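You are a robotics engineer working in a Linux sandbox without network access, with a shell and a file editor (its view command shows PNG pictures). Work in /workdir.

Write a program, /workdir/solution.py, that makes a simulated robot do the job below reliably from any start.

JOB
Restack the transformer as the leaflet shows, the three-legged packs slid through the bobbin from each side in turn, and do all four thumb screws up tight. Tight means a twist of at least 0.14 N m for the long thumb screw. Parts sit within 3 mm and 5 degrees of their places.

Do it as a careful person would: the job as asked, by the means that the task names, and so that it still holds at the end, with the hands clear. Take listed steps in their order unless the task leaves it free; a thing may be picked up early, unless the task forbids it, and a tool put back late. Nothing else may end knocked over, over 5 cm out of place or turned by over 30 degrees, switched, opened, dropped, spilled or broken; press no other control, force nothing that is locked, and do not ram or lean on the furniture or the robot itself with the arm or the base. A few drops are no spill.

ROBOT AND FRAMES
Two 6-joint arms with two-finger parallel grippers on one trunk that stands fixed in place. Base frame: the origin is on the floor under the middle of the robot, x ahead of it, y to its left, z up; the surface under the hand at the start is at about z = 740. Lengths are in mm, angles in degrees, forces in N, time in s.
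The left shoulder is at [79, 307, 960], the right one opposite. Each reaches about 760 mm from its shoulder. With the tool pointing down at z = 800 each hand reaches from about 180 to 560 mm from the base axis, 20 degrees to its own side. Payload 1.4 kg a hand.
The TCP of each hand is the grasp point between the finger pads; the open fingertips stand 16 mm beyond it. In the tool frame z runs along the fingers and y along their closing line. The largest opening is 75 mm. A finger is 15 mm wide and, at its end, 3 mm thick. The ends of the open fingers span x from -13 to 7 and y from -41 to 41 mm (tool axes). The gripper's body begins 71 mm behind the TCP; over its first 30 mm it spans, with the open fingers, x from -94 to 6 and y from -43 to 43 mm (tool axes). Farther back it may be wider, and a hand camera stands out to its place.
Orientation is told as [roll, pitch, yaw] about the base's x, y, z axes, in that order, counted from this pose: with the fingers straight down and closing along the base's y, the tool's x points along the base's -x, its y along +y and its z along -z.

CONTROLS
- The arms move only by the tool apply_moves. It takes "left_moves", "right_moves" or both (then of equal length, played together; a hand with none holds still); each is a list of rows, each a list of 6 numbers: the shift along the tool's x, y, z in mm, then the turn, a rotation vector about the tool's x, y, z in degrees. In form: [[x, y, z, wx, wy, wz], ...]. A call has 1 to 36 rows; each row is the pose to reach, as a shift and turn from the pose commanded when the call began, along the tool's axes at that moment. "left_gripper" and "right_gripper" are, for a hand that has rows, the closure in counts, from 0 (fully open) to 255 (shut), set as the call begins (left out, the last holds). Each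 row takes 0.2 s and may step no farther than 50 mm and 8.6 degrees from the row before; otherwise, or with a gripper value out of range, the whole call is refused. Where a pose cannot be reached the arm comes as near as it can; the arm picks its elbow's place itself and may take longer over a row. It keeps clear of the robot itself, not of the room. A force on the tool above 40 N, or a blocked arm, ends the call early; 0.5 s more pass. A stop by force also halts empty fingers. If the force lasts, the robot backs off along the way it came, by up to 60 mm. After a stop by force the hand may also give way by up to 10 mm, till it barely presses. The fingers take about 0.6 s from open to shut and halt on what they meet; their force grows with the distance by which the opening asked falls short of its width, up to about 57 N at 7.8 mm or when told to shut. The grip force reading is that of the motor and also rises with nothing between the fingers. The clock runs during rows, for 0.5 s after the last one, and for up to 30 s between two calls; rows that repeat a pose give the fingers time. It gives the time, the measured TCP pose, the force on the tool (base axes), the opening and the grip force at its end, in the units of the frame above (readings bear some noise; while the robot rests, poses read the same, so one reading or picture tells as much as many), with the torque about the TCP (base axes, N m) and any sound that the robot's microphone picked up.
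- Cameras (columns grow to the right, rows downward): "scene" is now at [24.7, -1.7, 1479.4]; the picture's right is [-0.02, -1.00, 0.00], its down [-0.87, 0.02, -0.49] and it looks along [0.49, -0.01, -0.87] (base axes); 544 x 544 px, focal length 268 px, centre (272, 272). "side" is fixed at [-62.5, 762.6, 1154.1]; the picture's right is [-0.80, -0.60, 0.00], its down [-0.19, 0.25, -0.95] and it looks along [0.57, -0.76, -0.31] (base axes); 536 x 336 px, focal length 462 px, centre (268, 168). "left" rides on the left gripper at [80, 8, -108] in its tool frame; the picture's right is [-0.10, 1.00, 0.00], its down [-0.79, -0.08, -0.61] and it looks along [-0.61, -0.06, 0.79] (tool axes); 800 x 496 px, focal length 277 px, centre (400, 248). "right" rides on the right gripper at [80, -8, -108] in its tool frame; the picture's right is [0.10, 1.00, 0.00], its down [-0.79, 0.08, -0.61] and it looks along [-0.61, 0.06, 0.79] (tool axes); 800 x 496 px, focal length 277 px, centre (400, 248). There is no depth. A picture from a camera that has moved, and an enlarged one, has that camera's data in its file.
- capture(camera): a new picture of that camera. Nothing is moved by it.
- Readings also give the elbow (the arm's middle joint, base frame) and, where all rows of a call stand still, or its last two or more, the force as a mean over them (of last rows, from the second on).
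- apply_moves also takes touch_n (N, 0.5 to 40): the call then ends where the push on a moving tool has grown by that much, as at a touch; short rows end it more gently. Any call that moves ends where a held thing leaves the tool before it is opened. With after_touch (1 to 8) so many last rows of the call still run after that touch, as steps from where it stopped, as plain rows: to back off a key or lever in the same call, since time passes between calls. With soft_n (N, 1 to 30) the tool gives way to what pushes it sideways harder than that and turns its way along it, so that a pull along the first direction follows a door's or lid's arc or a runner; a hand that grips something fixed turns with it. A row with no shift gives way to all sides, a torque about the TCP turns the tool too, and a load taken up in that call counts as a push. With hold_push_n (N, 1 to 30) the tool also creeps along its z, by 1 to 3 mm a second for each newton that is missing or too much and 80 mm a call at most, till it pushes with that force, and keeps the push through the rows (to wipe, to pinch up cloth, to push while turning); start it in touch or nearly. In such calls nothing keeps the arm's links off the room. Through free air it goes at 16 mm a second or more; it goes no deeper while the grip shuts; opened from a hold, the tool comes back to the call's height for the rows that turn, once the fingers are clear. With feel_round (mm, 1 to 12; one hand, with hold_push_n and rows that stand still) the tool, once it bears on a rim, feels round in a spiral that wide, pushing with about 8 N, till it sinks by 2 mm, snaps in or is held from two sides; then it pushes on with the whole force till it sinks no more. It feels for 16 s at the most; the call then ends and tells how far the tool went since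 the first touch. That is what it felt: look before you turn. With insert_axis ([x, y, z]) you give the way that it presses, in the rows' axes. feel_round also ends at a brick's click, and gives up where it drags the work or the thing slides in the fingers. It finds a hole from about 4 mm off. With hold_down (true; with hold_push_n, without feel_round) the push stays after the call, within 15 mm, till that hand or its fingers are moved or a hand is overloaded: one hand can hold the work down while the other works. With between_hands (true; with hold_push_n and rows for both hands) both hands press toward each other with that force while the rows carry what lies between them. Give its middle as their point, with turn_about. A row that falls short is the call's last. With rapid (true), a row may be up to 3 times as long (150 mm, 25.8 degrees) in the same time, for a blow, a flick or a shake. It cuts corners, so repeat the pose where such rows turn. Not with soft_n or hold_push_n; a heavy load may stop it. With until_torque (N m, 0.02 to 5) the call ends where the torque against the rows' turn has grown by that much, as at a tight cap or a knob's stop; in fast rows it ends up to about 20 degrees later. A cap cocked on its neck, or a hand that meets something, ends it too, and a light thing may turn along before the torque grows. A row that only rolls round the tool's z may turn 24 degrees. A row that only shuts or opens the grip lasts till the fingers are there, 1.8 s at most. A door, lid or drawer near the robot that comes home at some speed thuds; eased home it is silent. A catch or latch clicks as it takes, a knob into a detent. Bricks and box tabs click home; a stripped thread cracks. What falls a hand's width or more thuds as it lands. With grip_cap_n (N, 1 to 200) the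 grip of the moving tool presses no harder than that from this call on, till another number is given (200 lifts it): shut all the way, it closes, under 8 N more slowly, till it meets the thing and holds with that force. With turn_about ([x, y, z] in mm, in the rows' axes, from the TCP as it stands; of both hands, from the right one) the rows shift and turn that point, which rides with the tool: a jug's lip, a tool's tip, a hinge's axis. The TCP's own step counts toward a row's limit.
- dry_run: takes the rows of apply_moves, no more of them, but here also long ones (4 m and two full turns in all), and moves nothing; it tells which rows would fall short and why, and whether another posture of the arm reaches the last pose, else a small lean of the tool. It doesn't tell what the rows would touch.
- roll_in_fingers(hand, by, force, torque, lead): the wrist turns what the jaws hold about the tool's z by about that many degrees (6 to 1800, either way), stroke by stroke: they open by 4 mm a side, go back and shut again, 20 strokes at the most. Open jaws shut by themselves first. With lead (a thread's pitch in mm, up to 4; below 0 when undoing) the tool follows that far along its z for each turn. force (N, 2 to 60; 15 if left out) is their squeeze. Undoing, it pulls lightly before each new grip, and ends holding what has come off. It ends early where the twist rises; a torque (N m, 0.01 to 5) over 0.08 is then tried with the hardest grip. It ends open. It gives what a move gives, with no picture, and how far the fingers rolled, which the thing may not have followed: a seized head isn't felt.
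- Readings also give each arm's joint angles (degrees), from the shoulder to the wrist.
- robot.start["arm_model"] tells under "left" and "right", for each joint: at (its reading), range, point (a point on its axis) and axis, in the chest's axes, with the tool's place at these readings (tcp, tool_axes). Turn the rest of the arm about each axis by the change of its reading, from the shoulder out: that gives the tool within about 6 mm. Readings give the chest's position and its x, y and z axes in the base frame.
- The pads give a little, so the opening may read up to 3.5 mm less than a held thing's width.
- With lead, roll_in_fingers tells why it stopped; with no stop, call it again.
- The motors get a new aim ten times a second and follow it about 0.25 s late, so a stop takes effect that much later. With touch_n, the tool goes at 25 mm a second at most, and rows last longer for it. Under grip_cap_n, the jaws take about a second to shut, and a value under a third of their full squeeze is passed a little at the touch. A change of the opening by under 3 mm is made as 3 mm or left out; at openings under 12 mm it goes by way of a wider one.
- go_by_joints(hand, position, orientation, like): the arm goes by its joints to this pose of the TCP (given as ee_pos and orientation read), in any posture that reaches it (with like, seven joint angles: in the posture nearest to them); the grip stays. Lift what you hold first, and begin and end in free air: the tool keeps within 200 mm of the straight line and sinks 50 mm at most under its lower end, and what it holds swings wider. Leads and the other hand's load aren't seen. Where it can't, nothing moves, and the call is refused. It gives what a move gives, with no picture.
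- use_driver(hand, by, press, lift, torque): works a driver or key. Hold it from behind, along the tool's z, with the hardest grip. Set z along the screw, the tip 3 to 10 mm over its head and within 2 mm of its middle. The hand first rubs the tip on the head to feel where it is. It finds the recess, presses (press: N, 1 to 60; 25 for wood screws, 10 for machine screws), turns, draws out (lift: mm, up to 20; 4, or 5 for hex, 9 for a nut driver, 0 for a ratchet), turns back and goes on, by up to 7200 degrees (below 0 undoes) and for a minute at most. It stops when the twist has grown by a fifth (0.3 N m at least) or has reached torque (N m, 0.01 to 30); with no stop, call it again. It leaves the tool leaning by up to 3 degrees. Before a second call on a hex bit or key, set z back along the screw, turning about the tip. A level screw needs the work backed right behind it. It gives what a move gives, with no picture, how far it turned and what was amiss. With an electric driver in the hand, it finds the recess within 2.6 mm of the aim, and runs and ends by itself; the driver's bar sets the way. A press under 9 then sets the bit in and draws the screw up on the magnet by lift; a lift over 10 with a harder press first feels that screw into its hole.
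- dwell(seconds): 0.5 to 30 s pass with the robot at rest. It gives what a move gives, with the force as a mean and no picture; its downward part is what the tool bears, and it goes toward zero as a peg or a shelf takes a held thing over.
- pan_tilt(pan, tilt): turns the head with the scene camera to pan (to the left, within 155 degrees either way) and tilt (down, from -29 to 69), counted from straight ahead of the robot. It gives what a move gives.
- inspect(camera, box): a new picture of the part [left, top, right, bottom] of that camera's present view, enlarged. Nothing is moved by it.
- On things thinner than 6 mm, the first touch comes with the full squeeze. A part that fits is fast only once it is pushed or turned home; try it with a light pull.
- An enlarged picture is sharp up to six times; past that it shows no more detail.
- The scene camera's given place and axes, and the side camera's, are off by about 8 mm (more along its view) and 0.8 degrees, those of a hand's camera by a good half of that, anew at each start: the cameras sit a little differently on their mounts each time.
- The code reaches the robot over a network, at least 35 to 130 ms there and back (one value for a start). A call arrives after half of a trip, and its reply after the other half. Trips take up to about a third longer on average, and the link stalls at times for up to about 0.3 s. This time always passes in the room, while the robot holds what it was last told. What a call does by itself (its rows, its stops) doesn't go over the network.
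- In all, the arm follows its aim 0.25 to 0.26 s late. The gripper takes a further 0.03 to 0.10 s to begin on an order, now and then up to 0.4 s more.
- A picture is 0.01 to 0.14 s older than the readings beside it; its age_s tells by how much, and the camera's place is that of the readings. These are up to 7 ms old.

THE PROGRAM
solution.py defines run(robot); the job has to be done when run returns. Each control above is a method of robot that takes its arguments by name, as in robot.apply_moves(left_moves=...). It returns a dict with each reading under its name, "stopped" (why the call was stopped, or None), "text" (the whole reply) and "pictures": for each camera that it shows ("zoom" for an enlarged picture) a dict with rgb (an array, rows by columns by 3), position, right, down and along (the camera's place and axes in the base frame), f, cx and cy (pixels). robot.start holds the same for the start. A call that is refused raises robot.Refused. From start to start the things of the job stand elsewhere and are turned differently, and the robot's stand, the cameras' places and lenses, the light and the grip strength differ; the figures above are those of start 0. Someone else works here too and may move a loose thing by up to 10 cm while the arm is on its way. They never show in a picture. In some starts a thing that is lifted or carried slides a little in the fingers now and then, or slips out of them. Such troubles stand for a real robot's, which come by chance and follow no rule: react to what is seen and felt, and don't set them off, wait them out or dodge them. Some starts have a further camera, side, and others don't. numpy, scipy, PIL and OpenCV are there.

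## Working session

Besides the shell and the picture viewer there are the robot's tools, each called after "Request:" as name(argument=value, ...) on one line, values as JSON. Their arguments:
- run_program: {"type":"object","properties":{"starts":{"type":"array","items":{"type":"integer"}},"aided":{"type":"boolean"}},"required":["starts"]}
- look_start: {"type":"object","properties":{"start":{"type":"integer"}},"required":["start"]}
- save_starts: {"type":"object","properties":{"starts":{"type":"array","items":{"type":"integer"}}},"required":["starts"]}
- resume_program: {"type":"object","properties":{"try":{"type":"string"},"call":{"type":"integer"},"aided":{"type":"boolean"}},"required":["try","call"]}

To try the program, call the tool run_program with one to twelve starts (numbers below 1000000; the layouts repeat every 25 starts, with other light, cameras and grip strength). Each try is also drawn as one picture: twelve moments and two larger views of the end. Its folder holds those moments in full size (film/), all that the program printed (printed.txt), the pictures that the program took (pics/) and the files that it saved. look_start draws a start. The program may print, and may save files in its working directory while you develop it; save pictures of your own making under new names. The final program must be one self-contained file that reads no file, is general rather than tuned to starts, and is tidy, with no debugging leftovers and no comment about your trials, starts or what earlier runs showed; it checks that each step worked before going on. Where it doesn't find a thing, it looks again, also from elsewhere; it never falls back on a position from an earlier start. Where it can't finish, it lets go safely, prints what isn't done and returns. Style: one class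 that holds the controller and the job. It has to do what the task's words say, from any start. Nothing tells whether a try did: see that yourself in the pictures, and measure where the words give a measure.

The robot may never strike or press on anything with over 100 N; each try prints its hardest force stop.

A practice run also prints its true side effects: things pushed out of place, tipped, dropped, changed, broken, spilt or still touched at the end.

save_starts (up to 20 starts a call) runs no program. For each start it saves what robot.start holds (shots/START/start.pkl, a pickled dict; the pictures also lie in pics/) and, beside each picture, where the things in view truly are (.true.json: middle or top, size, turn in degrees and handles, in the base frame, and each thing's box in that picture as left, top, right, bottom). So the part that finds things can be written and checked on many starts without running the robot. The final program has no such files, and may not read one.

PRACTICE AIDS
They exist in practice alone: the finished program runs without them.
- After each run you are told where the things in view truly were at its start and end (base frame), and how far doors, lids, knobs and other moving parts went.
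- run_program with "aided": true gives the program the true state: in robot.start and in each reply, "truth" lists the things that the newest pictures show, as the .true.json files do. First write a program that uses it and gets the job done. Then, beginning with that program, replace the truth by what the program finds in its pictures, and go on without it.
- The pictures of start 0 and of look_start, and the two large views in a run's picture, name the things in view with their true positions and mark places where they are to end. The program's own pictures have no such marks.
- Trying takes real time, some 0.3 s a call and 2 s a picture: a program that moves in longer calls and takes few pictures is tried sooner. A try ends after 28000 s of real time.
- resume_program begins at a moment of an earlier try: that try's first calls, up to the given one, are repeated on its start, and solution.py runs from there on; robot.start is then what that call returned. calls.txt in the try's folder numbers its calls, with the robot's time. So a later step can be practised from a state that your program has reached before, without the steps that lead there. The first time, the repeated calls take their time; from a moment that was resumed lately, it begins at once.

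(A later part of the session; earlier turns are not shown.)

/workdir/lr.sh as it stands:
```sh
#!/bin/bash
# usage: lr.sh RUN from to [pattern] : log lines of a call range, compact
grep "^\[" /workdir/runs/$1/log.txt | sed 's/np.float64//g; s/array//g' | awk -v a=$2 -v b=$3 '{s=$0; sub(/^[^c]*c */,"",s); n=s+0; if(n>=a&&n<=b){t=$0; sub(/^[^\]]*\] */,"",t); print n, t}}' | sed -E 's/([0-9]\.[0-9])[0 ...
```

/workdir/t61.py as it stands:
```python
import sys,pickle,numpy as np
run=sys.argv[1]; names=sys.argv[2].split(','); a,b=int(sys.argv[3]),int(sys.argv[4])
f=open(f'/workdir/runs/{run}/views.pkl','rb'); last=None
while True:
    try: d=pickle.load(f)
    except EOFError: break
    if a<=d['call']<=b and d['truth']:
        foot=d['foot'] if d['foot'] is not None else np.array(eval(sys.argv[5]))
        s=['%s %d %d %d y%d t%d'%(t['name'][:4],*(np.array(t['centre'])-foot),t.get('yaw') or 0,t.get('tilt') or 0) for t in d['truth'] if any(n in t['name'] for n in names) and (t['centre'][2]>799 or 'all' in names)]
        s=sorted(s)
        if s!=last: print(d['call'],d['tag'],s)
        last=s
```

```bash
cd /workdir; W=200 ./lr.sh 043_start15 0 207 "STEP|ASIDE|refit straight|found straight|TROUB|options" | cut -c1-150 | head -40; echo; W=200 ./lr.sh 043_start21 60 110 "STEP|ASIDE|SOUND|TROUB|gripped|grip |at " | cut -c1-190 | head -30
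```

```text
45 options []
45 options [(4.9)]
45 ASIDE bobbin left 3.9 [-152.2 -26.8 5. 0.1 0.0 35.1] [-50. 37. 105. 41. 112. -86.] [-41. 56. 70. 60. 69. 77.]
61 options [(0.4)]
61 STEP bobbin left 0.4 [100.0 105.0 6.2 -0.0 -0.1 -119.9] [-33. 49. 74. 57. 92. 87.] [-43. 50. 69. 60. 89. -44.]
96 found straight pack 0.8 [10.5 -256.7 -11.1 0. 0. 0.1] 0 -1 4
96 options [(2.4)]
96 STEP straight pack right 2.4 [10.5 -256.7 -11.1 0. 0. 0.1] [-2. 26. 123. 31. 92. 87.] [49. 49. 77. 52. 89. -41.]
99 refit straight pack 0.8 136 [-0.0 -0.1 -0.2 -0.1 0.0 -0.0]
99 found straight pack 0.8 [-94.1 -257. -11.1 0. 0. 0.5] 0 -1 3
101 refit straight pack 0.7 136 [0.2 -0.2 -0.7 -0.0 0.0 0.0]
115 options [(2.5), (4.8), (1.0)]
115 STEP three-legged pack right 1.0 [10.8 -167.0 -11.1 0. 0. 179.9] [26. 31. 114. 34. 88. -64.] [46. 45. 85. 49. 89. -44.]
142 options [(2.2)]
142 STEP straight pack right 2.2 [-94.1 -257. -11.1 0. 0. 0.5] [-4. 8. 148. 23. 92. 85.] [45. 42. 88. 48. 89. -45.]
145 refit straight pack 0.7 136 [-1.4 -0.4 -0.7 -0.1 0.0 -0.1]
147 refit straight pack 0.7 136 [0.1 -0.2 -0.5 -0.0 0.0 -0.0]
162 options [(3.9), (2.5), (1.0)]
162 STEP three-legged pack left 1.0 [10.0 165.8 -11.1 0. 0. -0.0] [-31. 35. 108. 37. 92. 58.] [-49. 51. 72. 56. 92. 40.]
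207 found straight pack 0.5 [49.9 -17.9 1.1 -1.8 -1.6 90.2 ] 0 -1 2
207 options [(1.4)]
207 STEP straight pack left 1.4 [49.9 -17.9 1.1 -1.8 -1.6 90.2 ] [-43. 58. 60. 55. 84. -43.] [-46. 43. 83. 49. 96. 43.]

61 STEP bobbin left 2.2 [104.2 113.1 5.1 -0.2 -0.4 87.3] [-24. 56. 69. 17. 75. -15.] [-28. 59. 58. 43. 125. 57.]
67 at pick [-0.5 -0.1 -0.3 0.1 0.1 0.3]
68 gripped 42.9 18.1
70 grip 0.5 271 [-2.6 -0.4 -0.0 -0.2 -0.7 -0.7]
72 grip 0.5 274 [0.0 0.0 -0.0 0.0 0.4 0.2]
76 grip 0.6 275 [-0.0 0.0 0.0 0.0 0.1 0.1]
76 at [1.3 1.7 1.3 0.0 -0.1 -0.0] [1.3 1.7 1.4] ['woun 1 3 34 y-91 t1']
81 grip 0.5 275 [-0.0 -0.0 0.0 -0.0 0.0 0.0]
81 at [1.5 -0.8 3.5 -0.2 -0.4 -0.2] [1.7 0.9 3.7] ['woun 2 1 33 y-91 t1']
84 grip 0.6 275 [-0.0 -0.0 0.1 -0.0 -0.0 -0.0]
84 at [-0.0 0.2 -0.6 0.0 0.2 0.1] [0.1 0.2 0.7] ['woun 0 2 29 y-91 t1']
87 grip 0.5 247 [-0.0 -0.0 0.0 0.0 0.0 -0.0]
87 at [0.1 -1.0 1.7 0.0 0.0 -0.0] [0.1 1.0 1.7] ['woun 0 1 19 y-91 t1']
90 STEP straight pack left 2.2 [-94.7 255.7 -11.1 0. 0. -0.0] [-1. 36. 108. 38. 123. 90.] [-28. 61. 56. 47. 119. 59.]
96 at pick [-0.0 0.4 0.2 0.1 -0.0 0.1]
97 gripped 65.0 59.2
98 SOUND heard: thud
99 grip 0.7 124 [0.5 -0.0 -0.9 0.1 -0.3 -0.1]
100 SOUND heard: thud
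101 grip 0.6 124 [0.0 0. 0.0 -0.0 -0.0 0.0]
103 grip 0.5 124 [0.1 -0.0 -0.1 0.0 -0.0 -0.0]
103 at [0.3 0.9 -0.2 0.2 0.0 -0.1] [0.3 0.9 0.2] ['stra 0 31 12 y-90 t0']
105 grip 0.6 124 [-0.0 0.0 0.0 -0.0 -0.0 0.0]
105 at [-0.2 0.4 -0.0 -0.0 -0.0 -0.2] [0.2 0.5 0.0] ['stra 0 23 5 y-90 t0']
105 at [-0.2 0.4 -0.0 -0.0 -0.0 -0.2] [0.2 0.5 0.0] ['stra 0 23 5 y-90 t0']
109 STEP three-legged pack right 2.1 [-95.0 -165.9 -11.1 -0. -0. -179.9] [8. 34. 110. 33. 57. -83.] [25. 58. 63. 45. 60. -63.]
```

```bash
cd /workdir; W=200 ./lr.sh 043_start21 340 560 "STEP|ASIDE|SOUND|TROUB|gripped|SQUARE|squeezed|found|placed" | cut -c1-150 | head -70
```

```text
340 squeezed 54.7 22.9 ['woun 0 0 17 y-90 t0', 'thre 0 6 12 y90 t0', 'thre 0 -5 20 y-90 t0', 'stra 0 -22 28 y-90 t0', 'thre -1 6 28 y90 t0']
343 placed bobbin 0.6 156 [-0.2 -0.1 0.3]
343 STEP bracket right 2.6 [-111.4 -340.6 -21.4 0.1 1.2 -107.6] [-4. 38. 103. 48. 115. 103.] [37. 58. 54. 48. 106. 32.]
350 gripped 1.3 59.2
363 placed bracket 0.4 140 [0.8 -0.7 -0.2]
367 found bracket 0.9 [97.1 299.2 -21.7 2.0 -2.3 -99.1] 1 -1 1
367 TROUBLE no hand can take a bracket ['woun 0 0 17 y-90 t0', 'stra 0 22 4 y-90 t0', 'thre 0 -5 4 y-90 t0', 'stra 0 -22 12 y-90 t0', 'thre 0 6 12 y90
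377 found thumb screw 0.5 [213.3 -185.5 -24.5 73.6 57.7 -83.0] 0 -1 2
380 found bracket 0.9 [96.7 299.3 -21.6 2.1 -2.2 -98.9] 2 -1 1
380 TROUBLE no hand can take a bracket ['woun 0 0 17 y-90 t0', 'stra 0 22 4 y-90 t0', 'thre 0 -5 4 y-90 t0', 'stra 0 -22 12 y-90 t0', 'thre 0 6 12 y90
390 found thumb screw 0.6 [209.4 -192.6 -22.1 73.4 53.7 -88.0] 0 3.4 1
393 found bracket 0.9 [97.0 299.2 -21.6 2.2 -2.1 -99.1] 3 -1 1
393 TROUBLE no hand can take a bracket ['woun 0 0 17 y-90 t0', 'stra 0 22 4 y-90 t0', 'thre 0 -5 4 y-90 t0', 'stra 0 -22 12 y-90 t0', 'thre 0 6 12 y90
403 found thumb screw 0.6 [212.3 -192.7 -24.5 73.5 57.3 -83.4] 0 4.4 1
406 found bracket 0.9 [96.1 299.6 -21.5 1.6 -2.4 -99.2] 4 -1 1
406 TROUBLE no hand can take a bracket ['woun 0 0 17 y-90 t0', 'stra 0 22 4 y-90 t0', 'thre 0 -5 4 y-90 t0', 'stra 0 -22 12 y-90 t0', 'thre 0 6 12 y90
416 found bracket 0.7 [97.2 299.2 -21.5 -1.2 1.7 -99.1] 4 -1 1
416 found thumb screw 0.6 [212.4 -192.1 -24.4 73.4 56.9 -83.8] 0 4.9 1
424 found bracket 0.7 [97.2 299.3 -21.5 -1.5 1.5 -99.3] 4 -1 1
424 found thumb screw 0.5 [209.0 -192.5 -22.9 74.6 53.8 -88.1] 0 3.3 1
433 found bracket 0.8 [96.4 300.2 -20.5 3.7 -0.7 -99.1] 4 -1 1
433 found bracket 0.6 [103.6 287.4 -11.8 -72.3 -62.0 62.7] 0 -1 1
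433 ASIDE bracket left 6.3 [103.6 287.4 -11.8 -72.3 -62.0 62.7] [-3. 51. 88. 2. 93. 6.] [-55. 60. 62. 59. 84. 97.]
440 gripped 38.7 59.0
442 ASIDE bracket left 6.2 [102.7 281.4 -11.8 -72.2 -61.2 63.1] [-3. 52. 87. 2. 93. 6.] [-54. 60. 64. 58. 84. 98.]
449 gripped 0.0 45.5
451 ASIDE bracket left 6.2 [100.8 278.3 -11.9 -71.2 -57.3 62.5] [-3. 53. 86. 2. 95. 8.] [-29. 46. 92. 45. 90. -88.]
456 found bracket 0.6 [56.7 300.4 -21.4 -0.5 1.0 -49.0] 0 -1 1
456 ASIDE bracket left 2.1 [56.7 300.4 -21.4 -0.5 1.0 -49.0] [2. 61. 61. 44. 109. 49.] [-45. 48. 88. 21. 96. 15.]
463 gripped 1.3 59.1
472 STEP bracket right 1.6 [-124.8 -44.2 -22. 0. 0. -60. ] [30. 44. 92. 46. 64. -92.] [31. 48. 71. 39. 103. 26.]
480 gripped 1.3 58.7
493 placed bracket 0.4 166 [1.2 0.3 0.1]
493 SQUARE left [-24. 58. 70. 31. 132. 58.] [-0. 28.8 11.1 98.8 98.8 -44.0]
504 squeezed 65.9 24.1 ['woun 0 0 17 y-90 t0', 'thre 0 6 12 y90 t0', 'thre 0 -5 20 y-90 t0', 'stra 0 -22 28 y-90 t0', 'thre 0 6 28 y90 t0', 'clam 0 24
507 placed bracket 0.5 169 [-0.4 -1.5 -0.0]
507 SQUARE right [22. 56. 70. 38. 53. -65.] [-0. -27.5 12.0 -104.0 104.0 37.8]
517 squeezed 65.9 24.7 ['woun 0 0 17 y-90 t0', 'thre 0 6 12 y90 t0', 'thre 0 -5 20 y-90 t0', 'stra 0 -22 28 y-90 t0', 'thre 0 6 28 y90 t0', 'clam 0 24
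520 placed bracket 0.4 169 [0.4 1.0 -0.7]
520 SQUARE right [37. 43. 86. 18. 113. 28.] [-8.0 0. 51.0 0. 140. 0. ]
530 placed bracket 0.4 125 [0.2 -0.5 0.3]
530 placed bracket 0.4 120 [1.2 0.2 -0.4]
532 squeezed 60.5 13.7 ['woun 0 1 17 y-90 t0', 'thre 0 6 12 y90 t0', 'thre 0 -5 20 y-90 t0', 'stra 0 -22 28 y-90 t0', 'thre 0 6 28 y90 t0', 'clam 0 24
535 placed bracket 0.4 128 [1.0 -0.2 0.2]
535 placed bracket 0.4 123 [0.6 0.7 0.3]
535 STEP thumb screw right 1.7 [-16.1 -315. -11.2 26.0 78.0 -30.0] [-8. 66. 51. 70. 87. 27.] [22. 39. 120. -50. 68. -8.]
543 gripped 16.3 58.9
549 placed bracket 0.1 253 [-0.2 2.3 -0.2]
551 placed bracket 0.2 250 [-0.6 2.9 1.4]
551 TROUBLE a bracket doesn't show in its place ['woun 0 1 17 y-90 t0', 'stra 0 22 4 y-90 t0', 'thre 0 -5 4 y-90 t0', 'stra 0 -22 12 y-90 t0', 'thre 0
```

```bash
cd /workdir; W=200 ./lr.sh 043_start21 535 730 "STEP|ASIDE|SOUND|TROUB|gripped|SQUARE|squeezed|found|placed|scene|work |foot" | cut -c1-130 | head -70; python3 t61.py 043_start21 all,clam,woun 535 730 | cut -c1-200 | head -20
```

```text
535 work right 0.6 205 [1.0 1.1 1.7 0.1 -0.1 0.0]
535 placed bracket 0.4 128 [1.0 -0.2 0.2]
535 placed bracket 0.4 123 [0.6 0.7 0.3]
535 STEP thumb screw right 1.7 [-16.1 -315. -11.2 26.0 78.0 -30.0] [-8. 66. 51. 70. 87. 27.] [22. 39. 120. -50. 68. -8.]
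543 gripped 16.3 58.9
548 scene 0.5 267 [0.2 -0.1 0.0 -0. -0. -0.0]
549 work left 0.6 274 [1.9 1.1 0.2 0.2 -0.4 0.3]
549 placed bracket 0.1 253 [-0.2 2.3 -0.2]
550 scene 0.5 267 [0.2 -0.1 0.0 -0. -0. -0.1 ]
551 work left 0.6 275 [-0.0 0.0 -0. 0.0 0.0 0. ]
551 placed bracket 0.2 250 [-0.6 2.9 1.4]
551 TROUBLE a bracket doesn't show in its place ['woun 0 1 17 y-90 t0', 'stra 0 22 4 y-90 t0', 'thre 0 -5 4 y-90 t0', 'stra 0 -22 
570 foot 0.5 277 [0.2 -0.3 -0.0 -0. 0. -0.0]
570 found thumb screw 0.6 [212.3 -192.7 -24.5 73.5 57.2 -83.5] 0 4.6 1
570 SQUARE right [37. 43. 86. 18. 113. 28.] [-8.0 0. 51.0 0. 140. 0. ]
573 work right 0.7 194 [1.1 -1.5 -0.5 -0.1 0.4 -0.2]
575 work right 0.6 222 [-0.5 0.4 -0.1 -0. -0.0 0.1]
577 placed bracket 0.4 127 [1.1 -0.2 0.3]
577 placed bracket 0.1 117 [-0.1 2.0 0.0]
578 work right 0.6 220 [-0.0 -0.1 -0.3 -0.0 0.0 -0.0]
578 placed bracket 0.2 117 [-0.1 1.9 -0.7]
587 foot 0.5 277 [0.2 -0.3 -0.0 -0. 0. -0.0]
587 found bracket 0.8 [-0.2 -35.6 0.7 0.0 -127.4 124.7] 0 -0.2 1
587 found thumb screw 0.6 [210.5 -193.0 -22.6 72.9 54.8 -86.8] 0 3.2 1
587 ASIDE bracket right 7.3 [-0.2 -35.6 0.7 0.0 -127.4 124.7] [17. 54. 78. 31. 43. -65.] [52. 58. 66. 58. 89. -100.]
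595 gripped 0.0 44.6
597 ASIDE bracket right 7.2 [1.4 -39.2 1.3 -9.6 124.8 -126.7] [19. 61. 60. 53. 49. -75.] [55. 57. 68. 55. 95. -98.]
606 gripped 65.9 59.3
615 STEP bracket right 1.6 [-90.9 27.8 -22. -0. -0. -120. ] [38. 45. 92. 21. 80. -22.] [31. 48. 71. 39. 103. 26.]
622 gripped 0.0 45.6
624 STEP bracket right 1.6 [-83.0 42.2 -21.4 -0.4 -1.1 -118.1] [38. 47. 87. 23. 80. -24.] [31. 47. 73. 38. 103. 26.]
634 gripped 0.0 43.8
636 STEP bracket right 1.7 [-83.1 47.7 -21.3 -1.6 1.4 -118.7] [38. 48. 85. 25. 78. -23.] [31. 47. 73. 38. 103. 26.]
646 gripped 0.0 45.4
648 STEP bracket right 2.0 [-72.9 44.6 -21.2 -1.5 0.4 -117.9] [37. 48. 85. 25. 78. -25.] [32. 46. 76. 36. 104. 27.]
658 gripped 0.0 45.8
660 STEP bracket right 1.7 [-78.0 41.6 -19.8 -6.0 5.7 -114.6] [35. 52. 78. 31. 72. -27.] [32. 47. 74. 36. 104. 27.]
668 gripped 0.0 45.4
670 STEP bracket right 2.7 [-76.5 46.5 -18.6 -10.7 13.4 -113.9] [30. 46. 96. 8. 57. -22.] [36. 37. 99. 8. 113. 26.]
675 found bracket 0.7 [-85.7 39.7 -11.5 -55.7 87.0 -88.5] 1 -1 1
675 found bracket 0.5 [19.4 190.2 -20.7 -4.4 2.4 -172.3] 0 -1 0
675 found bracket 0.4 [-5.6 -53.9 -9.0 1.1 -4.3 179.8] 0 -0.2 0
675 ASIDE bracket left 7.0 [-85.7 39.7 -11.5 -55.7 87.0 -88.5] [-30. 53. 75. 53. 95. -93.] [-31. 38. 139. -42. 93. -90.]
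686 gripped 1.3 59.3
695 STEP bracket right 1.6 [-102.4 39.0 -22. -0. -0. -120. ] [40. 44. 93. 20. 81. -20.] [31. 48. 71. 39. 103. 26.]
701 found bracket 0.6 [-98.7 50.9 -20.5 -4.5 6.7 -120.2] 1 -1 1
701 found bracket 0.6 [-41.1 -46.7 -4.6 100.3 98.3 41.7] 0 1.2 0
701 found bracket 0.5 [42.5 135.7 -20.7 -1.7 -7.0 176.7] 0 -1 0
701 found bracket 0.5 [-3.6 -57.0 -9.5 0.9 -0.6 179.5] 0 -0.2 0
701 STEP bracket right 1.7 [-98.7 50.9 -20.5 -4.5 6.7 -120.2] [38. 48. 85. 26. 75. -19.] [31. 48. 72. 38. 103. 27.]
711 gripped 1.3 59.4
715 work right 0.2 386 [-5.7 1.6 13.4 0.8 0.5 -1.5]
715 TROUBLE the foot doesn't show in the right hand's picture ['woun -17 64 5 y88 t180', 'stra -13 -13 4 y-93 t0', 'thre -121 53 -
535 pressed ['clam 0 24 39 y90 t0', 'clam 1 -23 39 y-90 t0', 'woun 0 0 17 y-90 t0']
549 work ['clam 0 -42 -3 y90 t90', 'clam 0 24 39 y90 t0', 'woun 0 1 17 y-90 t0']
600 look ['clam -1 -35 -3 y91 t90', 'clam 1 25 39 y90 t0', 'woun 0 0 17 y-91 t0']
603 look ['clam -1 -34 -3 y91 t90', 'clam 0 25 39 y92 t0', 'woun 0 1 17 y-89 t1']
618 look ['clam -4 99 -20 y-102 t137', 'clam -84 27 -15 y151 t90', 'woun -17 63 5 y88 t180']
627 look ['clam -4 99 -20 y-102 t137', 'clam -83 27 -15 y151 t90', 'woun -17 63 5 y88 t180']
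639 look ['clam -4 99 -20 y-102 t137', 'clam -74 33 -15 y151 t90', 'woun -17 63 5 y88 t180']
651 look ['clam -4 99 -20 y-102 t137', 'clam -79 36 -15 y154 t90', 'woun -17 63 5 y88 t180']
663 look ['clam -4 99 -20 y-102 t137', 'clam -78 36 -15 y154 t90', 'woun -17 64 5 y88 t180']
673 look ['clam -4 99 -20 y-102 t137', 'clam -80 37 -15 y153 t90', 'woun -17 64 5 y88 t180']
699 look ['clam -100 39 1 y-31 t0', 'clam -4 99 -20 y-102 t137', 'woun -17 63 5 y88 t180']
715 nofoot ['clam -4 99 -20 y-102 t137', 'clam -6 -34 65 y-90 t2', 'woun -17 64 5 y88 t180']
```

```bash
cd /workdir; cat src/parts.py
```

```text
# ---------------------------------------------------------------- the parts (mm; the work's origin is the top middle of the brass frame)
TABLE_Z, BOARD_Z, PLATE_Z, TABLE_EDGE_X, LEAFLET_X = -34.0, -22.0, -10.0, -205.0, 198.0
BOARD, PLATE, RACK = (-165, 144.5, -390, 390), (-49.8, 49.8, -69.8, 69.8), (95.3, 121.3, -304.3, -135.6)
HOLE_X, HOLE_Y, LAYER, STACK_Z, RAIL_HEIGHT = 27.5, 22.0, 8.0, 32.0, 7.0
HEAD_WIDTH, HEAD_HEIGHT, OPEN_ON_HEAD, THREAD = 18, 12, 32, 0.7
SEATED_Z, DROPPED_Z, RELEASE_Z, DEEPER = 54.2, 58.8, 76.0, 16
AIMED_TWIST = 0.2  # N m beyond the joints' friction; 0.14 is asked for
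LEVEL, HALF_TURNS = np.eye(3), [pose(turn(axis, angle)) for axis, angle in (("z", 0), ("z", 180), ("x", 180), ("y", 180))]


def foot_shape():
    edges = [prism(rect(-32.95, 32.95, -27.42, 27.42), PLATE_Z, 0), prism(rect(-22.1, 22.1, -16.8, 16.8)[::-1], PLATE_Z, 0, upright=0),
             prism(rect(-49.6, 49.6, -69.6, 69.6), -19.4, -10.8, -1, -0.3, 0, 3)]
    edges += [ring(sx * HOLE_X, sy * HOLE_Y, 0, 2.25) for sx in (1, -1) for sy in (1, -1)]
    walls = [rect(-33, -22.1, -27.45, 27.45), rect(22.1, 33, -27.45, 27.45), rect(-33, 33, 16.8, 27.45), rect(-33, 33, -27.45, -16.8)]
    plate = solid([(x, y, z) for grow, z in ((-2, PLATE_Z), (0, PLATE_Z - 2), (0, BOARD_Z + 3)) for x, y in rect(-49.6 - grow, 49.6 + grow, -69.6 - grow, 69.6 + grow)])
    return shape(edges, [block(w, PLATE_Z, 0) for w in walls] + [plate])


def stack_shape():
    """The foot with the squared stack on it."""
    outline = rect(-32.92, 32.92, -27.42, 27.42)
    return shape([FOOT["edges"], prism(outline, 0, STACK_Z - 0.15, 1, 0, 0.7)], [block(outline, PLATE_Z, STACK_Z), FOOT["solids"][-1]])


def board_shape():
    edges = [prism(rect(*BOARD), TABLE_Z, BOARD_Z, 1, 0.2, 0, 5), prism(rect(*RACK), BOARD_Z, 18.5, 1, 0.6, 1, 3)]
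    return shape(edges, [block(rect(*BOARD), TABLE_Z, BOARD_Z), block(rect(*RACK), BOARD_Z, 18.5)])


def plain_shape(body):
    """A model that only takes up room."""
    return shape([np.zeros((0, 13))], [body])


def part(name, count, edges, solids, painted, rounds=(), **traits):
    """A loose part. Its grips are (site, closing axis, width, depths of the fingertips under the site, cost)."""
    defaults = {"rests": [LEVEL], "twins": HALF_TURNS, "period": 180, "weight_at": (0, 0, 0), "long_axis": None, "force": 200, "rails": None,
                "pivot": 8.0, "release": 8}
    return shape(edges, solids, rounds, name=name, count=count, painted=np.array([s[0] for s in painted]), **{**defaults, **traits})


def rails_shape(*outlines):
    """The wooden strips on which a pack is laid out, in the pack's frame."""
    return shape([prism(r, -11, -4, 1, 0.3, 0.5, 2.5) for r in outlines], [block(r, -11, -4.4) for r in outlines])


def e_shape():
    W, H, a, b, back, t = 32.92, 21.92, 22.15, 10.85, 11.13, 3.83
    outline = [(-W, -H), (-a, -H), (-a, back), (-b, back), (-b, 1.1 - H), (1.1 - b, -H), (b - 1.1, -H), (b, 1.1 - H), (b, back),
               (a, back), (a, -H), (W, -H), (W, H), (-W, H)]
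    solids = [block(r, -t, t) for r in (rect(-W, W, back, H), rect(-W, -a, -H, H), rect(a, W, -H, H), rect(-b, b, -H, H))]
    return part("three-legged pack", 4, [prism(outline, -t, t), ring(HOLE_X, 16.5, t, 2.75), ring(-HOLE_X, 16.5, t, 2.75)], solids, solids,
                marks=[(x, y, 0) for x in (-27, 27) for y in (-20, 16)], colour="steel", size=50, twins=HALF_TURNS[::3], period=360, grips=[((0, 2, 0), (1, 0, 0), 66, (1.7,), 0)],
                rails=rails_shape(rect(-24, 24, 12.7, 18.7), rect(-24, 24, -13.8, -7.8)), pivot=3.0)


def i_shape():
    outline, t = rect(-32.9, 32.9, -5.23, 5.23), 3.83
    solids = [block(outline, -t, t)]
    return part("straight pack", 4, [prism(outline, -t, t), ring(HOLE_X, 0, t, 2.74), ring(-HOLE_X, 0, t, 2.74)], solids, solids,
                marks=[(x, 0, 0) for x in (-27, 27)], colour="steel", size=30, rests=[LEVEL, turn("x", 90), turn("x", -90)], long_axis=0, grips=[((0, 0, 0), (1, 0, 0), 66, (1.7,), 0)],
                rails=rails_shape(rect(-16, 16, -4, 4)), pivot=0.6)


def bobbin_shape():
    W, H, L, t, a, b, w, h = 21.5, 26.95, 16.05, 1.2, 11.87, 17.28, 21.0, 26.5
    tape = prism([(w - 4, -h), (w, 4 - h), (w, h - 4), (w - 4, h), (4 - w, h), (-w, h - 4), (-w, 4 - h), (4 - w, -h)], -5.1, 5.1, 1, 1, 0)
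    tape[:, 9:12] = tape[:, 6:9]
    edges = [prism(rect(-W, W, -H, H), L - t, L, 0.7, 0.7, 0), prism(rect(-W, W, -H, H), -L, t - L, 0.7, 0.7, 0),
             prism(rect(-a, a, -b, b)[::-1], -L, L, 1, 1, 0), tape]
    solids = [block(r, z0, z1) for z0, z1, X, Y in ((L - t, L, W, H), (-L, t - L, W, H), (-L, L, w - 2, h - 2))
              for r in (rect(-X, -a, -Y, Y), rect(a, X, -Y, Y), rect(-X, X, b, Y), rect(-X, X, -Y, -b))]
    upright = pose(turn("x", 90))
    grips = [((0, 0, 0), (0, 1, 0), 32, (-8,), 0), ((0, 0, 0), (1, 0, 0), 43, (-8,), 0.3), ((0, 0, 0), (0, 0, 1), 54, (-4,), 1)]
    return part("bobbin", 1, [moved_edges(upright, np.vstack(edges))], moved_solids(upright, solids), [block(rect(-w, w, -L, L), -h, h)],
                marks=[(x, y, z) for x in (-18, 18) for y in (-13, 13) for z in (-20, 20)], colour="coil", size=45, rests=[LEVEL, turn("x", 90), turn("y", 90)], grips=grips, force=20, pivot=3.0)


def bracket_shape():
    plate, fin = rect(-33, 33, -5, 10), rect(-21, 21, 8, 10)
    edges = [prism(plate, 0, 2, 1, 0.7, 0), prism(fin, 2, 14, 1, 0, 1), ring(HOLE_X, 0, 2, 2.75), ring(-HOLE_X, 0, 2, 2.75),
             ring(HOLE_X, 0, 0, 2.75, -1), ring(-HOLE_X, 0, 0, 2.75, -1)]
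    solids = [block(plate, 0, 2), block(fin, 0, 14)]
    grips = [((x, 9, 8), (0, 1, 0), 2, (3, 1), abs(x) / 30) for x in (0, 10, -10)] + [((0, 2.5, 1), (1, 0, 0), 66, (3.5, 1), 1)]
    grips += [((x, -2, 1), (0, 0, 1), 2, (3,), 1 + abs(x) / 30) for x in (0, 14, -14)]
    return part("bracket", 2, edges, solids, solids, marks=[(x, 0, 0) for x in (-27, 27)], colour="brass", size=30, rests=[LEVEL, turn("x", -90), turn("x", 135)],
                twins=HALF_TURNS[:1], period=360, weight_at=(0, 4.5, 3.3), long_axis=0, grips=grips, swell=0.08)


def screw_shape():
    head, collar, shank = block(circle(0, 0, 8.4), -5.8, 5.8), block(circle(0, 0, 3.9, 8), -20, -6), block(circle(0, 0, 1.9, 6), -57, -20)
    edges = [rim(6 * s, 8.3, (90 * s, 45 * s), -1, 28) for s in (1, -1)] + [rim(5.35 * s, 8.9, (45 * s, 0), -1, 28) for s in (1, -1)]
    edges += [rim(6, 8.3, (90, 90), 0.3, 16), rim(-19.9, 4, (-90, 0), 0.6, 10), line((0, 0, -60), (0, 0, -20), (0, 0, 0), (0, 0, 0))]
    grips = [((0, 0, 0), None, 18, (5.5, 3.5), 0), ((0, 0, -14.5), None, 8, (3, 1.5), 2.5), ((0, 0, -29), None, 4, (2,), 4), ((0, 0, -45), None, 4, (2,), 5)]
    return part("thumb screw", 4, edges, [head, collar, shank], [head],
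                [((0, 0, -5.3), 8.9, 8.9, 10.6, 1.0), ((0, 0, -20), 4.05, 4.05, 14, 1.0), ((0, 0, -57), 1.95, 1.95, 37, 0.8), ((0, 0, -60), 0.45, 1.85, 2.8, 1.0)],
                marks=[(0, 0, -60), (0, 0, -42)], colour="steel", size=18, rests=[turn("y", 90)], twins=HALF_TURNS[:1], period=360, weight_at=(0, 0, -12), long_axis=2, grips=grips, swell=0.15, release=14)


@lru_cache(maxsize=None)
def hand_shape(opening):
    """Fingers, gripper body, wrist and hand camera, in the tool's frame."""
    sections = ((16, -4.5, 0, 3), (-12, -31, 0.6, 7.8), (-36, -58, 2, 18), (-47, -94, 2.5, 23), (-62, -94, 3, 24))
    solids, edges = [], []
    for s in (1, -1):
        corners = [[(x, s * (opening / 2 + y), z) for x in (x0, 6.5) for y in (inner, outer)] for z, x0, inner, outer in sections]
        solids += [solid(a + b, 0) for a, b in zip(corners, corners[1:])]
        edges += [line(a, b, (0, 0, 0), (0, 0, 0), gap=4) for a, b in zip(corners[0], corners[1])]
    camera = [np.array([80, y, -108]) + a * np.array([-0.61, 0, 0.79]) + d * np.array([-0.79, 0, -0.61])
              for y in (-26, 26) for a in (5, -26) for d in (-24, 24)]
    solids += [block(rect(-97, 8, -45, 45), -104, -62, 0), block(rect(-82, -6, -38, 38), -200, -100, 0), solid(camera, 0),
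               block(rect(-10, 75, -24, 24), -160, -128, 0)]
    return shape(edges, solids)


@lru_cache(maxsize=None)
def hand_bulk(opening):
    return bulk([(hand_shape(opening), ORIGIN)])


def finger_outline(opening):
    """The outline of the fingers as their own camera sees it."""
    runs = (([(6, 3.04, 14), (6, 7.6, -11.95), (6, 23.58, -50.6)], 1.0, 1.5), ([(6, 0.8, 15.5), (6, 2.2, 15.5)], 2.0, 0.45),
            ([(-5.75, 0, 15), (-23.24, 0.34, -5), (-42.14, 1.76, -25)], 1.0, 2.2))
    edges = []
    for s in (1, -1):
        for points, weight, step in runs:
            points = [(x, s * (opening / 2 + y), z) for x, y, z in points]
            edges += [line(a, b, (1, 0, 0), (1, 0, 0), weight, step) for a, b in zip(points, points[1:])]
    return shape(edges, [])


def joined(items, view, frame):
    """One model, with its origin at the frame, of all that the view should show of several models at their poses."""
    edges = [moved_edges(inv(frame) @ T, seen_edges(model, T, view)) for model, T in items]
    return {"edges": np.vstack(edges), "rounds": [], "solids": [s for model, T in items for s in moved_solids(inv(frame) @ T, model["solids"])]}


ORIGIN = np.eye(4)
PAD, FINGERTIP = np.array([0, 0, 12.5]), np.array([(6.2, 0, 15.7), (-4.2, 0, 15.7)])
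FINGER_MARKS = np.array([(0, y, 14) for y in (-25, 25)] + [(0, 0, -30)], float)
SURE, LIKELY = 0.68, 0.45
FOOT, FIXTURE = foot_shape(), board_shape()
STACK = stack_shape()
RACK_SHAPE = shape([prism(rect(*RACK), BOARD_Z, 18.5, gap=8)], FIXTURE["solids"][1:])
TABLE = plain_shape(block(rect(-260, 600, -1000, 1000), TABLE_Z - 60, TABLE_Z))
LEAFLET = plain_shape(solid([(LEAFLET_X + dx + 0.48 * h, y, TABLE_Z + h) for dx in (0, 150) for y in (-300, 300) for h in (0, 290)]))
MAST, LINK = plain_shape(block(circle(0, 0, 90, 8), 0, 1600)), plain_shape(block(circle(0, 0, 42, 8), -38, 38))
BOBBIN, E_PACK, I_PACK, BRACKET, SCREW = KINDS = bobbin_shape(), e_shape(), i_shape(), bracket_shape(), screw_shape()


def floor_height(points, board, inset=0.0):
    """The height of the table, the board (which lies at that pose) or the foot's plate under the points."""
    height = np.full(np.shape(points)[:-1], TABLE_Z)
    for (x0, x1, y0, y1), z, P in ((BOARD, BOARD_Z, move(inv(board), points)), (PLATE, PLATE_Z, points)):
        height[(P[..., 0] > x0 + inset) & (P[..., 0] < x1 - inset) & (P[..., 1] > y0 + inset) & (P[..., 1] < y1 - inset)] = z
    return height


def laid_down(kind, R, place, board):
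    """The pose in which the part, turned by R, comes to rest with its origin over the place."""
    tilts = np.array([R])
    if kind["long_axis"] is not None:
        across = unit(np.cross([0, 0, 1], R[:, kind["long_axis"]]))
        tilts = Rot.from_rotvec(np.arange(-30, 31, 2.0)[:, None] * across, degrees=True).as_matrix() @ R
    points = kind["points"] @ tilts.transpose(0, 2, 1) + [place[0], place[1], 0]
    z = (floor_height(points, board) - points[..., 2]).max(1)
    best = np.argmin(z + tilts[:, 2] @ kind["weight_at"])
    return pose(tilts[best], (place[0], place[1], z[best]))


def twins_of(kind):
    """The turns after which a part looks and serves the same."""
    return [pose(turn("z", yaw)) for yaw in range(0, 360, 15)] if kind is SCREW else kind["twins"]


def fit_part(kind, guesses, view, radius, spread, level=True, keep=3):
    """The best fit of a part near the guesses, with a score that also counts its colour."""
    def scored(fit):
        inside, border = np.ravel(colour_shares(kind, fit["T"], view, scale_for(view, fit["T"][:3, 3], 0.6)[0], 0))
        score = (fit["match"] + 0.3 * (inside - 0.6 * border)) * fit["count"] / (fit["count"] + 10)
        return dict(fit, score=score * min(1.0, 0.3 + 1.8 * inside))

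    fits = [scored(refine(kind, T, [view], spread)) for T in search(kind, guesses, view, radius, level, keep=keep)]
    best = max(fits, key=lambda fit: fit["score"], default={"score": 0.0, "match": 0.0, "count": 0})
    return scored(polish(kind, best, [view], spread, best["T"])) if best["score"] > 0.3 else best


def find_parts(kind, view, known, count, board):
    """Fits of parts of a kind that the known solids don't explain, the best first; count tells how many are missing.
    A pack on its side is unlikely, and so is a part where the leaflet may stand, whose edge looks like a pack."""
    middle = on_level(view, np.array(view["rgb"].shape[1::-1]) / 2, BOARD_Z)
    known = [s for s in known if s is not FOOT["solids"][-1]] + moved_solids(board @ pose(None, (30, 0, 0)), LEAFLET["solids"])
    seeds = blobs(view, kind["colour"], kind["size"], middle, known)
    x, y, _ = move(inv(board), on_level(view, seeds, BOARD_Z)).T
    inside = (x > TABLE_EDGE_X) & (np.abs(y) < 510) & (ray_of(view, seeds)[:, 2] < -0.2)
    fits = []
    for uv in [*seeds[inside & (x < LEAFLET_X)][:2 * count + 5], *seeds[inside & (x >= LEAFLET_X) & (x < LEAFLET_X + 45)][:4]]:
        place, best = on_level(view, uv, BOARD_Z + 8), {"score": 0.0}
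        part_view = crop(view, place, 100, known[:-1])
        for rest in kind["rests"]:
            if best["score"] < SURE:
                rise = RAIL_HEIGHT if kind["rails"] and rest is LEVEL else 0.0
                place = on_level(view, uv, laid_down(kind, rest, place, board)[2, 3] + rise)
                guesses = [lifted(laid_down(kind, turn("z", yaw) @ rest, place, board), rise) for yaw in np.arange(0, kind["period"], 7.5)]
                fit = fit_part(kind, guesses, part_view, 0.4 * kind["size"] + 5, (8, 8, 3, 6, 6, 8))
                fit["x"] = (inv(board) @ fit.get("T", ORIGIN))[0, 3]
                fit["score"] -= 0.15 * bool(kind["rails"] and not rise) + 0.05 * (fit["x"] > LEAFLET_X - 12)
                best = max(best, fit, key=lambda item: item["score"])
        fits.append(best)
        if sum(fit["score"] > SURE for fit in fits) > count:
            break
    found = []
    for fit in sorted(fits, key=lambda item: -item["score"]):
        if fit["score"] > LIKELY + 0.04 and fit["count"] > 35 and TABLE_EDGE_X < fit["x"] < LEAFLET_X + (-35 if kind["rails"] else 30):
            if all(np.linalg.norm(fit["T"][:3, 3] - other["T"][:3, 3]) > 0.6 * kind["size"] for other in found):
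                found.append(fit)
    return found


def way_out(T):
    """The steepest way up in the plane of the fingers, for tool poses."""
    y = T[..., :3, 1]
    up = [0, 0, 1] - y * y[..., 2:]
    return up / np.linalg.norm(up, axis=-1, keepdims=True)


def top_grip(site, yaw, pitch):
    """The tool's pose with the pads beside a site and the fingertips just under it."""
    R = tool(yaw, pitch)[:3, :3]
    return pose(R, site + [0, 0, -3 - ((FINGERTIP - PAD) @ R.T)[:, 2].min()] - R @ PAD)


def pivoted(grip, most):
    """The grip as it would be if the part had swung between the pads, by up to so many degrees."""
    return [pose(None, PAD) @ pose(turn("y", angle)) @ pose(None, -PAD) @ grip for angle in range(-most, most + 1, 6)]


def face_grips(T):
    """Ways to take a screw by the two faces of its head, the fingers beside its collar: the tool's poses and their costs."""
    collar = move(T, [(x, y, z) for x, y in circle(0, 0, 3.8) for z in (-10, -13, -16)])
    for skew in (0, 9, -9, 18, -18):
        closing = turn("z", skew) @ unit(T[:3, 2] * [1, 1, 0.5])
        down = unit(closing * closing[2] - [0, 0, 1])
        for y in (closing, -closing):
            for pitch in range(-60, 10, 3):
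                R = np.array([np.cross(y, down), y, down]).T @ turn("y", pitch)
                for k, site in enumerate(((11.2, 0, 11), (11.2, 0, 15), (9.6, 0, 19.2), (1, 0, 20.6))):
                    P = pose(R, T[:3, 3] - R @ site)
                    if gap(move(inv(P), collar), hand_bulk(20), 1) > -0.8:
                        yield P, 4 + abs(skew) / 7 + 0.4 * k


def grip_options(kind, T, cornered):
    """Ways to take the part that lies at T: the tool's poses, and for each the part's width and a cost."""
    poses, widths, costs = [], [], []
    for site, axis, width, depths, price in kind["grips"]:
        if axis is None:
            lines = [(turn(T[:3, 2], roll) @ unit(np.cross([0, 0, 1], T[:3, 2])), abs(roll) / 20) for roll in (0, 14, -14, 28, -28)]
        else:
            lines = [(T[:3, :3] @ axis, 0.0)]
        for closing, extra in lines:
            if abs(closing[2]) > 0.6:
                continue
            down = unit(closing * closing[2] - [0, 0, 1])
            for y in (closing, -closing):
                for pitch in range(-50, 31, 8):
                    R = np.array([np.cross(y, down), y, down]).T @ turn("y", pitch)
                    lowest = ((FINGERTIP - PAD) @ R.T @ down).max()
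                    for k, depth in enumerate(depths):
                        poses.append(pose(R, move(T, site) - R @ PAD + (depth - lowest) * down))
                        widths.append(width)
                        costs.append(price + extra + 0.7 * k + ((pitch + 10) / 45) ** 2)
    for P, price in face_grips(T) if cornered else ():
        poses.append(P)
        widths.append(HEAD_HEIGHT)
        costs.append(price)
    return np.array(poses).reshape(-1, 4, 4), np.array(widths), np.array(costs)


def step_of(kind, goal, entry, outward=(0, 0, 0)):
    """A part's move: to the entry beside its place, then straight to the goal; the camera is best on the outward side."""
    poses = np.array([goal @ twin for twin in twins_of(kind)])
    return {"kind": kind, "poses": poses, "costs": np.zeros(len(poses)), "entry": np.array(entry, float), "outward": np.array(outward, float),
            "watched": kind is SCREW, "deep": kind is SCREW and goal[0, 3] > 0}


def leaflet_steps():
    """The bobbin; four layers, each a straight pack and a three-legged one from the other side; the two brackets; the four screws."""
    steps = [step_of(BOBBIN, pose(None, (0, 0, 17)), (0, 0, 12.5))]
    for layer, side in enumerate((1, -1, 1, -1)):
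        z, turned = LAYER * (layer + 0.5), turn("z", 90 + 90 * side)
        steps += [step_of(I_PACK, pose(None, (0, HOLE_Y * side, z)), (0, 5 * side, 5), (0, side, 0)),
                  step_of(E_PACK, pose(turned, (0, -5.5 * side, z)), (0, -35.3 * side, 1.2), (0, -side, 0))]
    for side in (1, -1):
        steps.append(step_of(BRACKET, pose(turn("z", 90 - 90 * side), (0, (HOLE_Y - 0.3) * side, STACK_Z)), (0, 4 * side, 5), (0, side, 0)))
    for x, y in ((1, -1), (1, 1), (-1, 1), (-1, -1)):
        steps.append(step_of(SCREW, pose(None, (x * HOLE_X, y * HOLE_Y, RELEASE_Z)), (0, 0, 21)))
    return steps
```

```bash
cd /workdir; sed -n 530,552p runs/043_start21/calls.txt | cut -c1-170; cat mont.py | head -20; python3 mont.py 043_start21 535 548 549 
```

```text
530 933.7 s apply_moves
531 935.9 s apply_moves
532 938.1 s apply_moves
533 939.3 s apply_moves
534 940.7 s apply_moves
535 940.8 s inspect
536 945.9 s apply_moves
537 947.2 s apply_moves
538 947.3 s inspect
539 952.2 s apply_moves
540 952.3 s inspect
541 954.7 s apply_moves
542 956.2 s apply_moves
543 958.2 s apply_moves
544 959.8 s apply_moves
545 959.9 s inspect
546 965.4 s apply_moves
547 970.3 s apply_moves
548 970.4 s inspect
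549 970.7 s inspect
550 972.1 s inspect
551 972.4 s inspect
552 973.8 s apply_moves
import sys,glob,cv2,os,numpy as np
# usage: mont.py RUN call call ... -> tmp/a.png (inspect calls)
run=sys.argv[1]; ims=[]
calls=[int(l.split()[0]) for l in open(f'/workdir/runs/{run}/calls.txt') if 'inspect' in l]
files=sorted(glob.glob(f'/workdir/runs/{run}/pics/*_zoom.png'),key=lambda f:int(os.path.basename(f).split('_')[0]))
print(len(calls),len(files))
W,H=int(os.environ.get('PW',640)),int(os.environ.get('PH',420)); N=int(os.environ.get('N',2))
for c in sys.argv[2:]:
    im=cv2.imread(files[calls.index(int(c))]); s=min(W/im.shape[1],H/im.shape[0]); im=cv2.resize(im,None,fx=s,fy=s,interpolation=cv2.INTER_AREA)
    im=(255*(im/255.)**(1/1.3)).astype(np.uint8)
    t=np.zeros((H,W,3),np.uint8); t[:im.shape[0],:im.shape[1]]=im; cv2.putText(t,c,(5,20),0,0.7,(0,255,255),2); ims.append(t)
while len(ims)%N: ims.append(np.zeros_like(ims[0]))
cv2.imwrite('/workdir/tmp/a.png',np.vstack([np.hstack(ims[i:i+N]) for i in range(0,len(ims),N)]))
270 270
```

View /workdir/tmp/a.png

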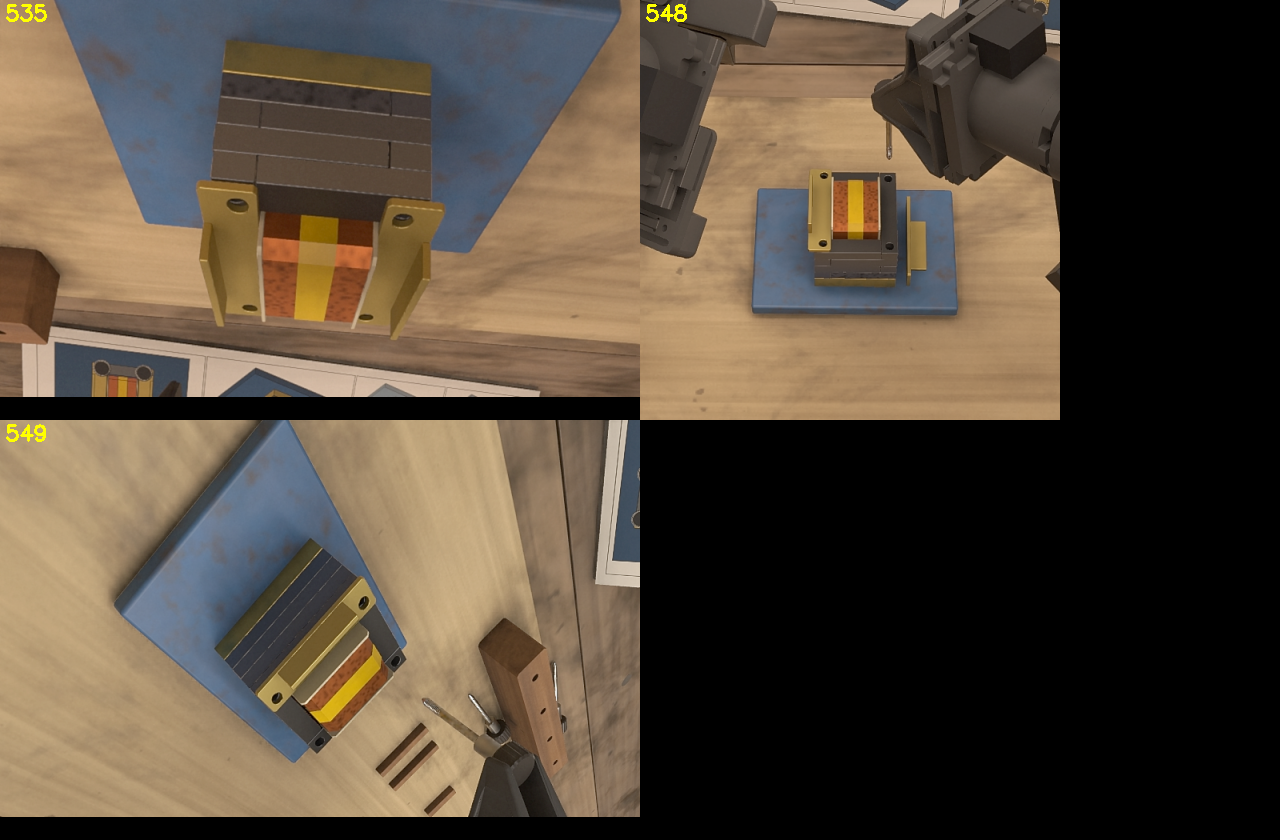

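```bash
cd /workdir; python3 t61.py 043_start21 all,long 0 130 "[510,-20,774]" | cut -c1-220 | head -14; W=200 ./lr.sh 043_start21 0 62 "found thumb|sight" | cut -c1-150; sed -n 92,101p runs/043_start21/calls.txt; cat off.py
```

```text
15 notice ['long -171 -228 -21 y-179 t69', 'long -37 -299 -16 y-152 t83', 'long 146 -272 -20 y27 t72', 'long 79 -202 -16 y33 t83']
101 work ['long -10 -565 -768 y63 t83', 'long -37 -299 -16 y-152 t83', 'long 146 -272 -20 y27 t72', 'long 79 -202 -16 y33 t83']
15 found thumb screw 0.6 [-16.2 -314.9 -11.2 25.8 78.0 -30.3] 0 -1 4
15 found thumb screw 0.5 [-164.1 -204.0 -12.9 -45.9 60.4 64.3] 0 -1 3
15 found thumb screw 0.5 [81.8 -228.9 -12.4 58.3 66.6 -66.8] 0 -1 2
15 found thumb screw 0.5 [213.4 -185.4 -24.5 73.6 58.2 -82.5] 0 -1 1
21 left sight 0.8 [25.1 0.8 -4.5 2.5 1.1 -0.2 ] [-37. 37. 76. 41. 92. 4.]
23 left sight 0.8 [0.6 -1.6 3.6 0.2 -0.1 -0.2] [-50. 62. 36. 76. 74. 81.]
25 left sight 0.7 [-0.7 1.4 -1.7 -0.2 0.4 -0.0] [-21. 61. 47. 64. 102. -90.]
27 left sight 0.8 [-0.3 0.6 0.7 0.0 0.0 0.2] [-56. 52. 79. 25. 55. 58.]
29 left sight 0.8 [0.2 1.2 -1.7 -0.1 0.1 0.1] [-21. 35. 110. -3. 102. -90.]
36 right sight 0.8 [-6.9 0.9 -4.1 -1.5 0.9 2.2] [31. 38. 73. 43. 86. -8.]
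38 right sight 0.8 [-1.3 2.5 1.3 -0.0 -0.3 -0.2] [49. 24. 122. -2. 109. -84.]
40 right sight 0.7 [1.7 1.5 4.2 -0.0 -0.0 0.0] [54. 63. 55. 50. 130. -38.]
42 right sight 0.7 [-2.4 0.6 0.1 0.5 0.6 0.2] [20. 62. 41. 73. 83. 83.]
44 right sight 0.7 [-0. -1.1 -3.2 -0.0 0.3 -0.2] [16. 32. 116. -5. 73. 85.]
61 found thumb screw 0.5 [213.4 -185.4 -24.5 73.6 58.4 -82.3] 0 -1 1
92 166.6 s apply_moves
93 166.6 s inspect
94 170.0 s apply_moves
95 170.1 s inspect
96 172.8 s apply_moves
97 174.9 s apply_moves
98 176.5 s apply_moves
99 176.5 s inspect
100 179.5 s apply_moves
101 179.6 s inspect
# offline helper: loads the built program's definitions and a saved state
import os,sys
os.chdir('/workdir/tmp')
exec(open('/workdir/dev.py').read())
for _f in ('job','job2','job3'):
    pass
exec(compile(''.join(open(f'/workdir/src/{f}.py').read() for f in ('job','job2','job3','devtail') if os.path.exists(f'/workdir/src/{f}.py')),'jobs','exec'))
_LOG=sys.stdout
def keep(*a,**k): pass
def trace(*a,**k): pass
def state(run,name):
    return restore(None,glob.glob(f'/workdir/runs/{run}/state_*{name}.pkl')[0])
```

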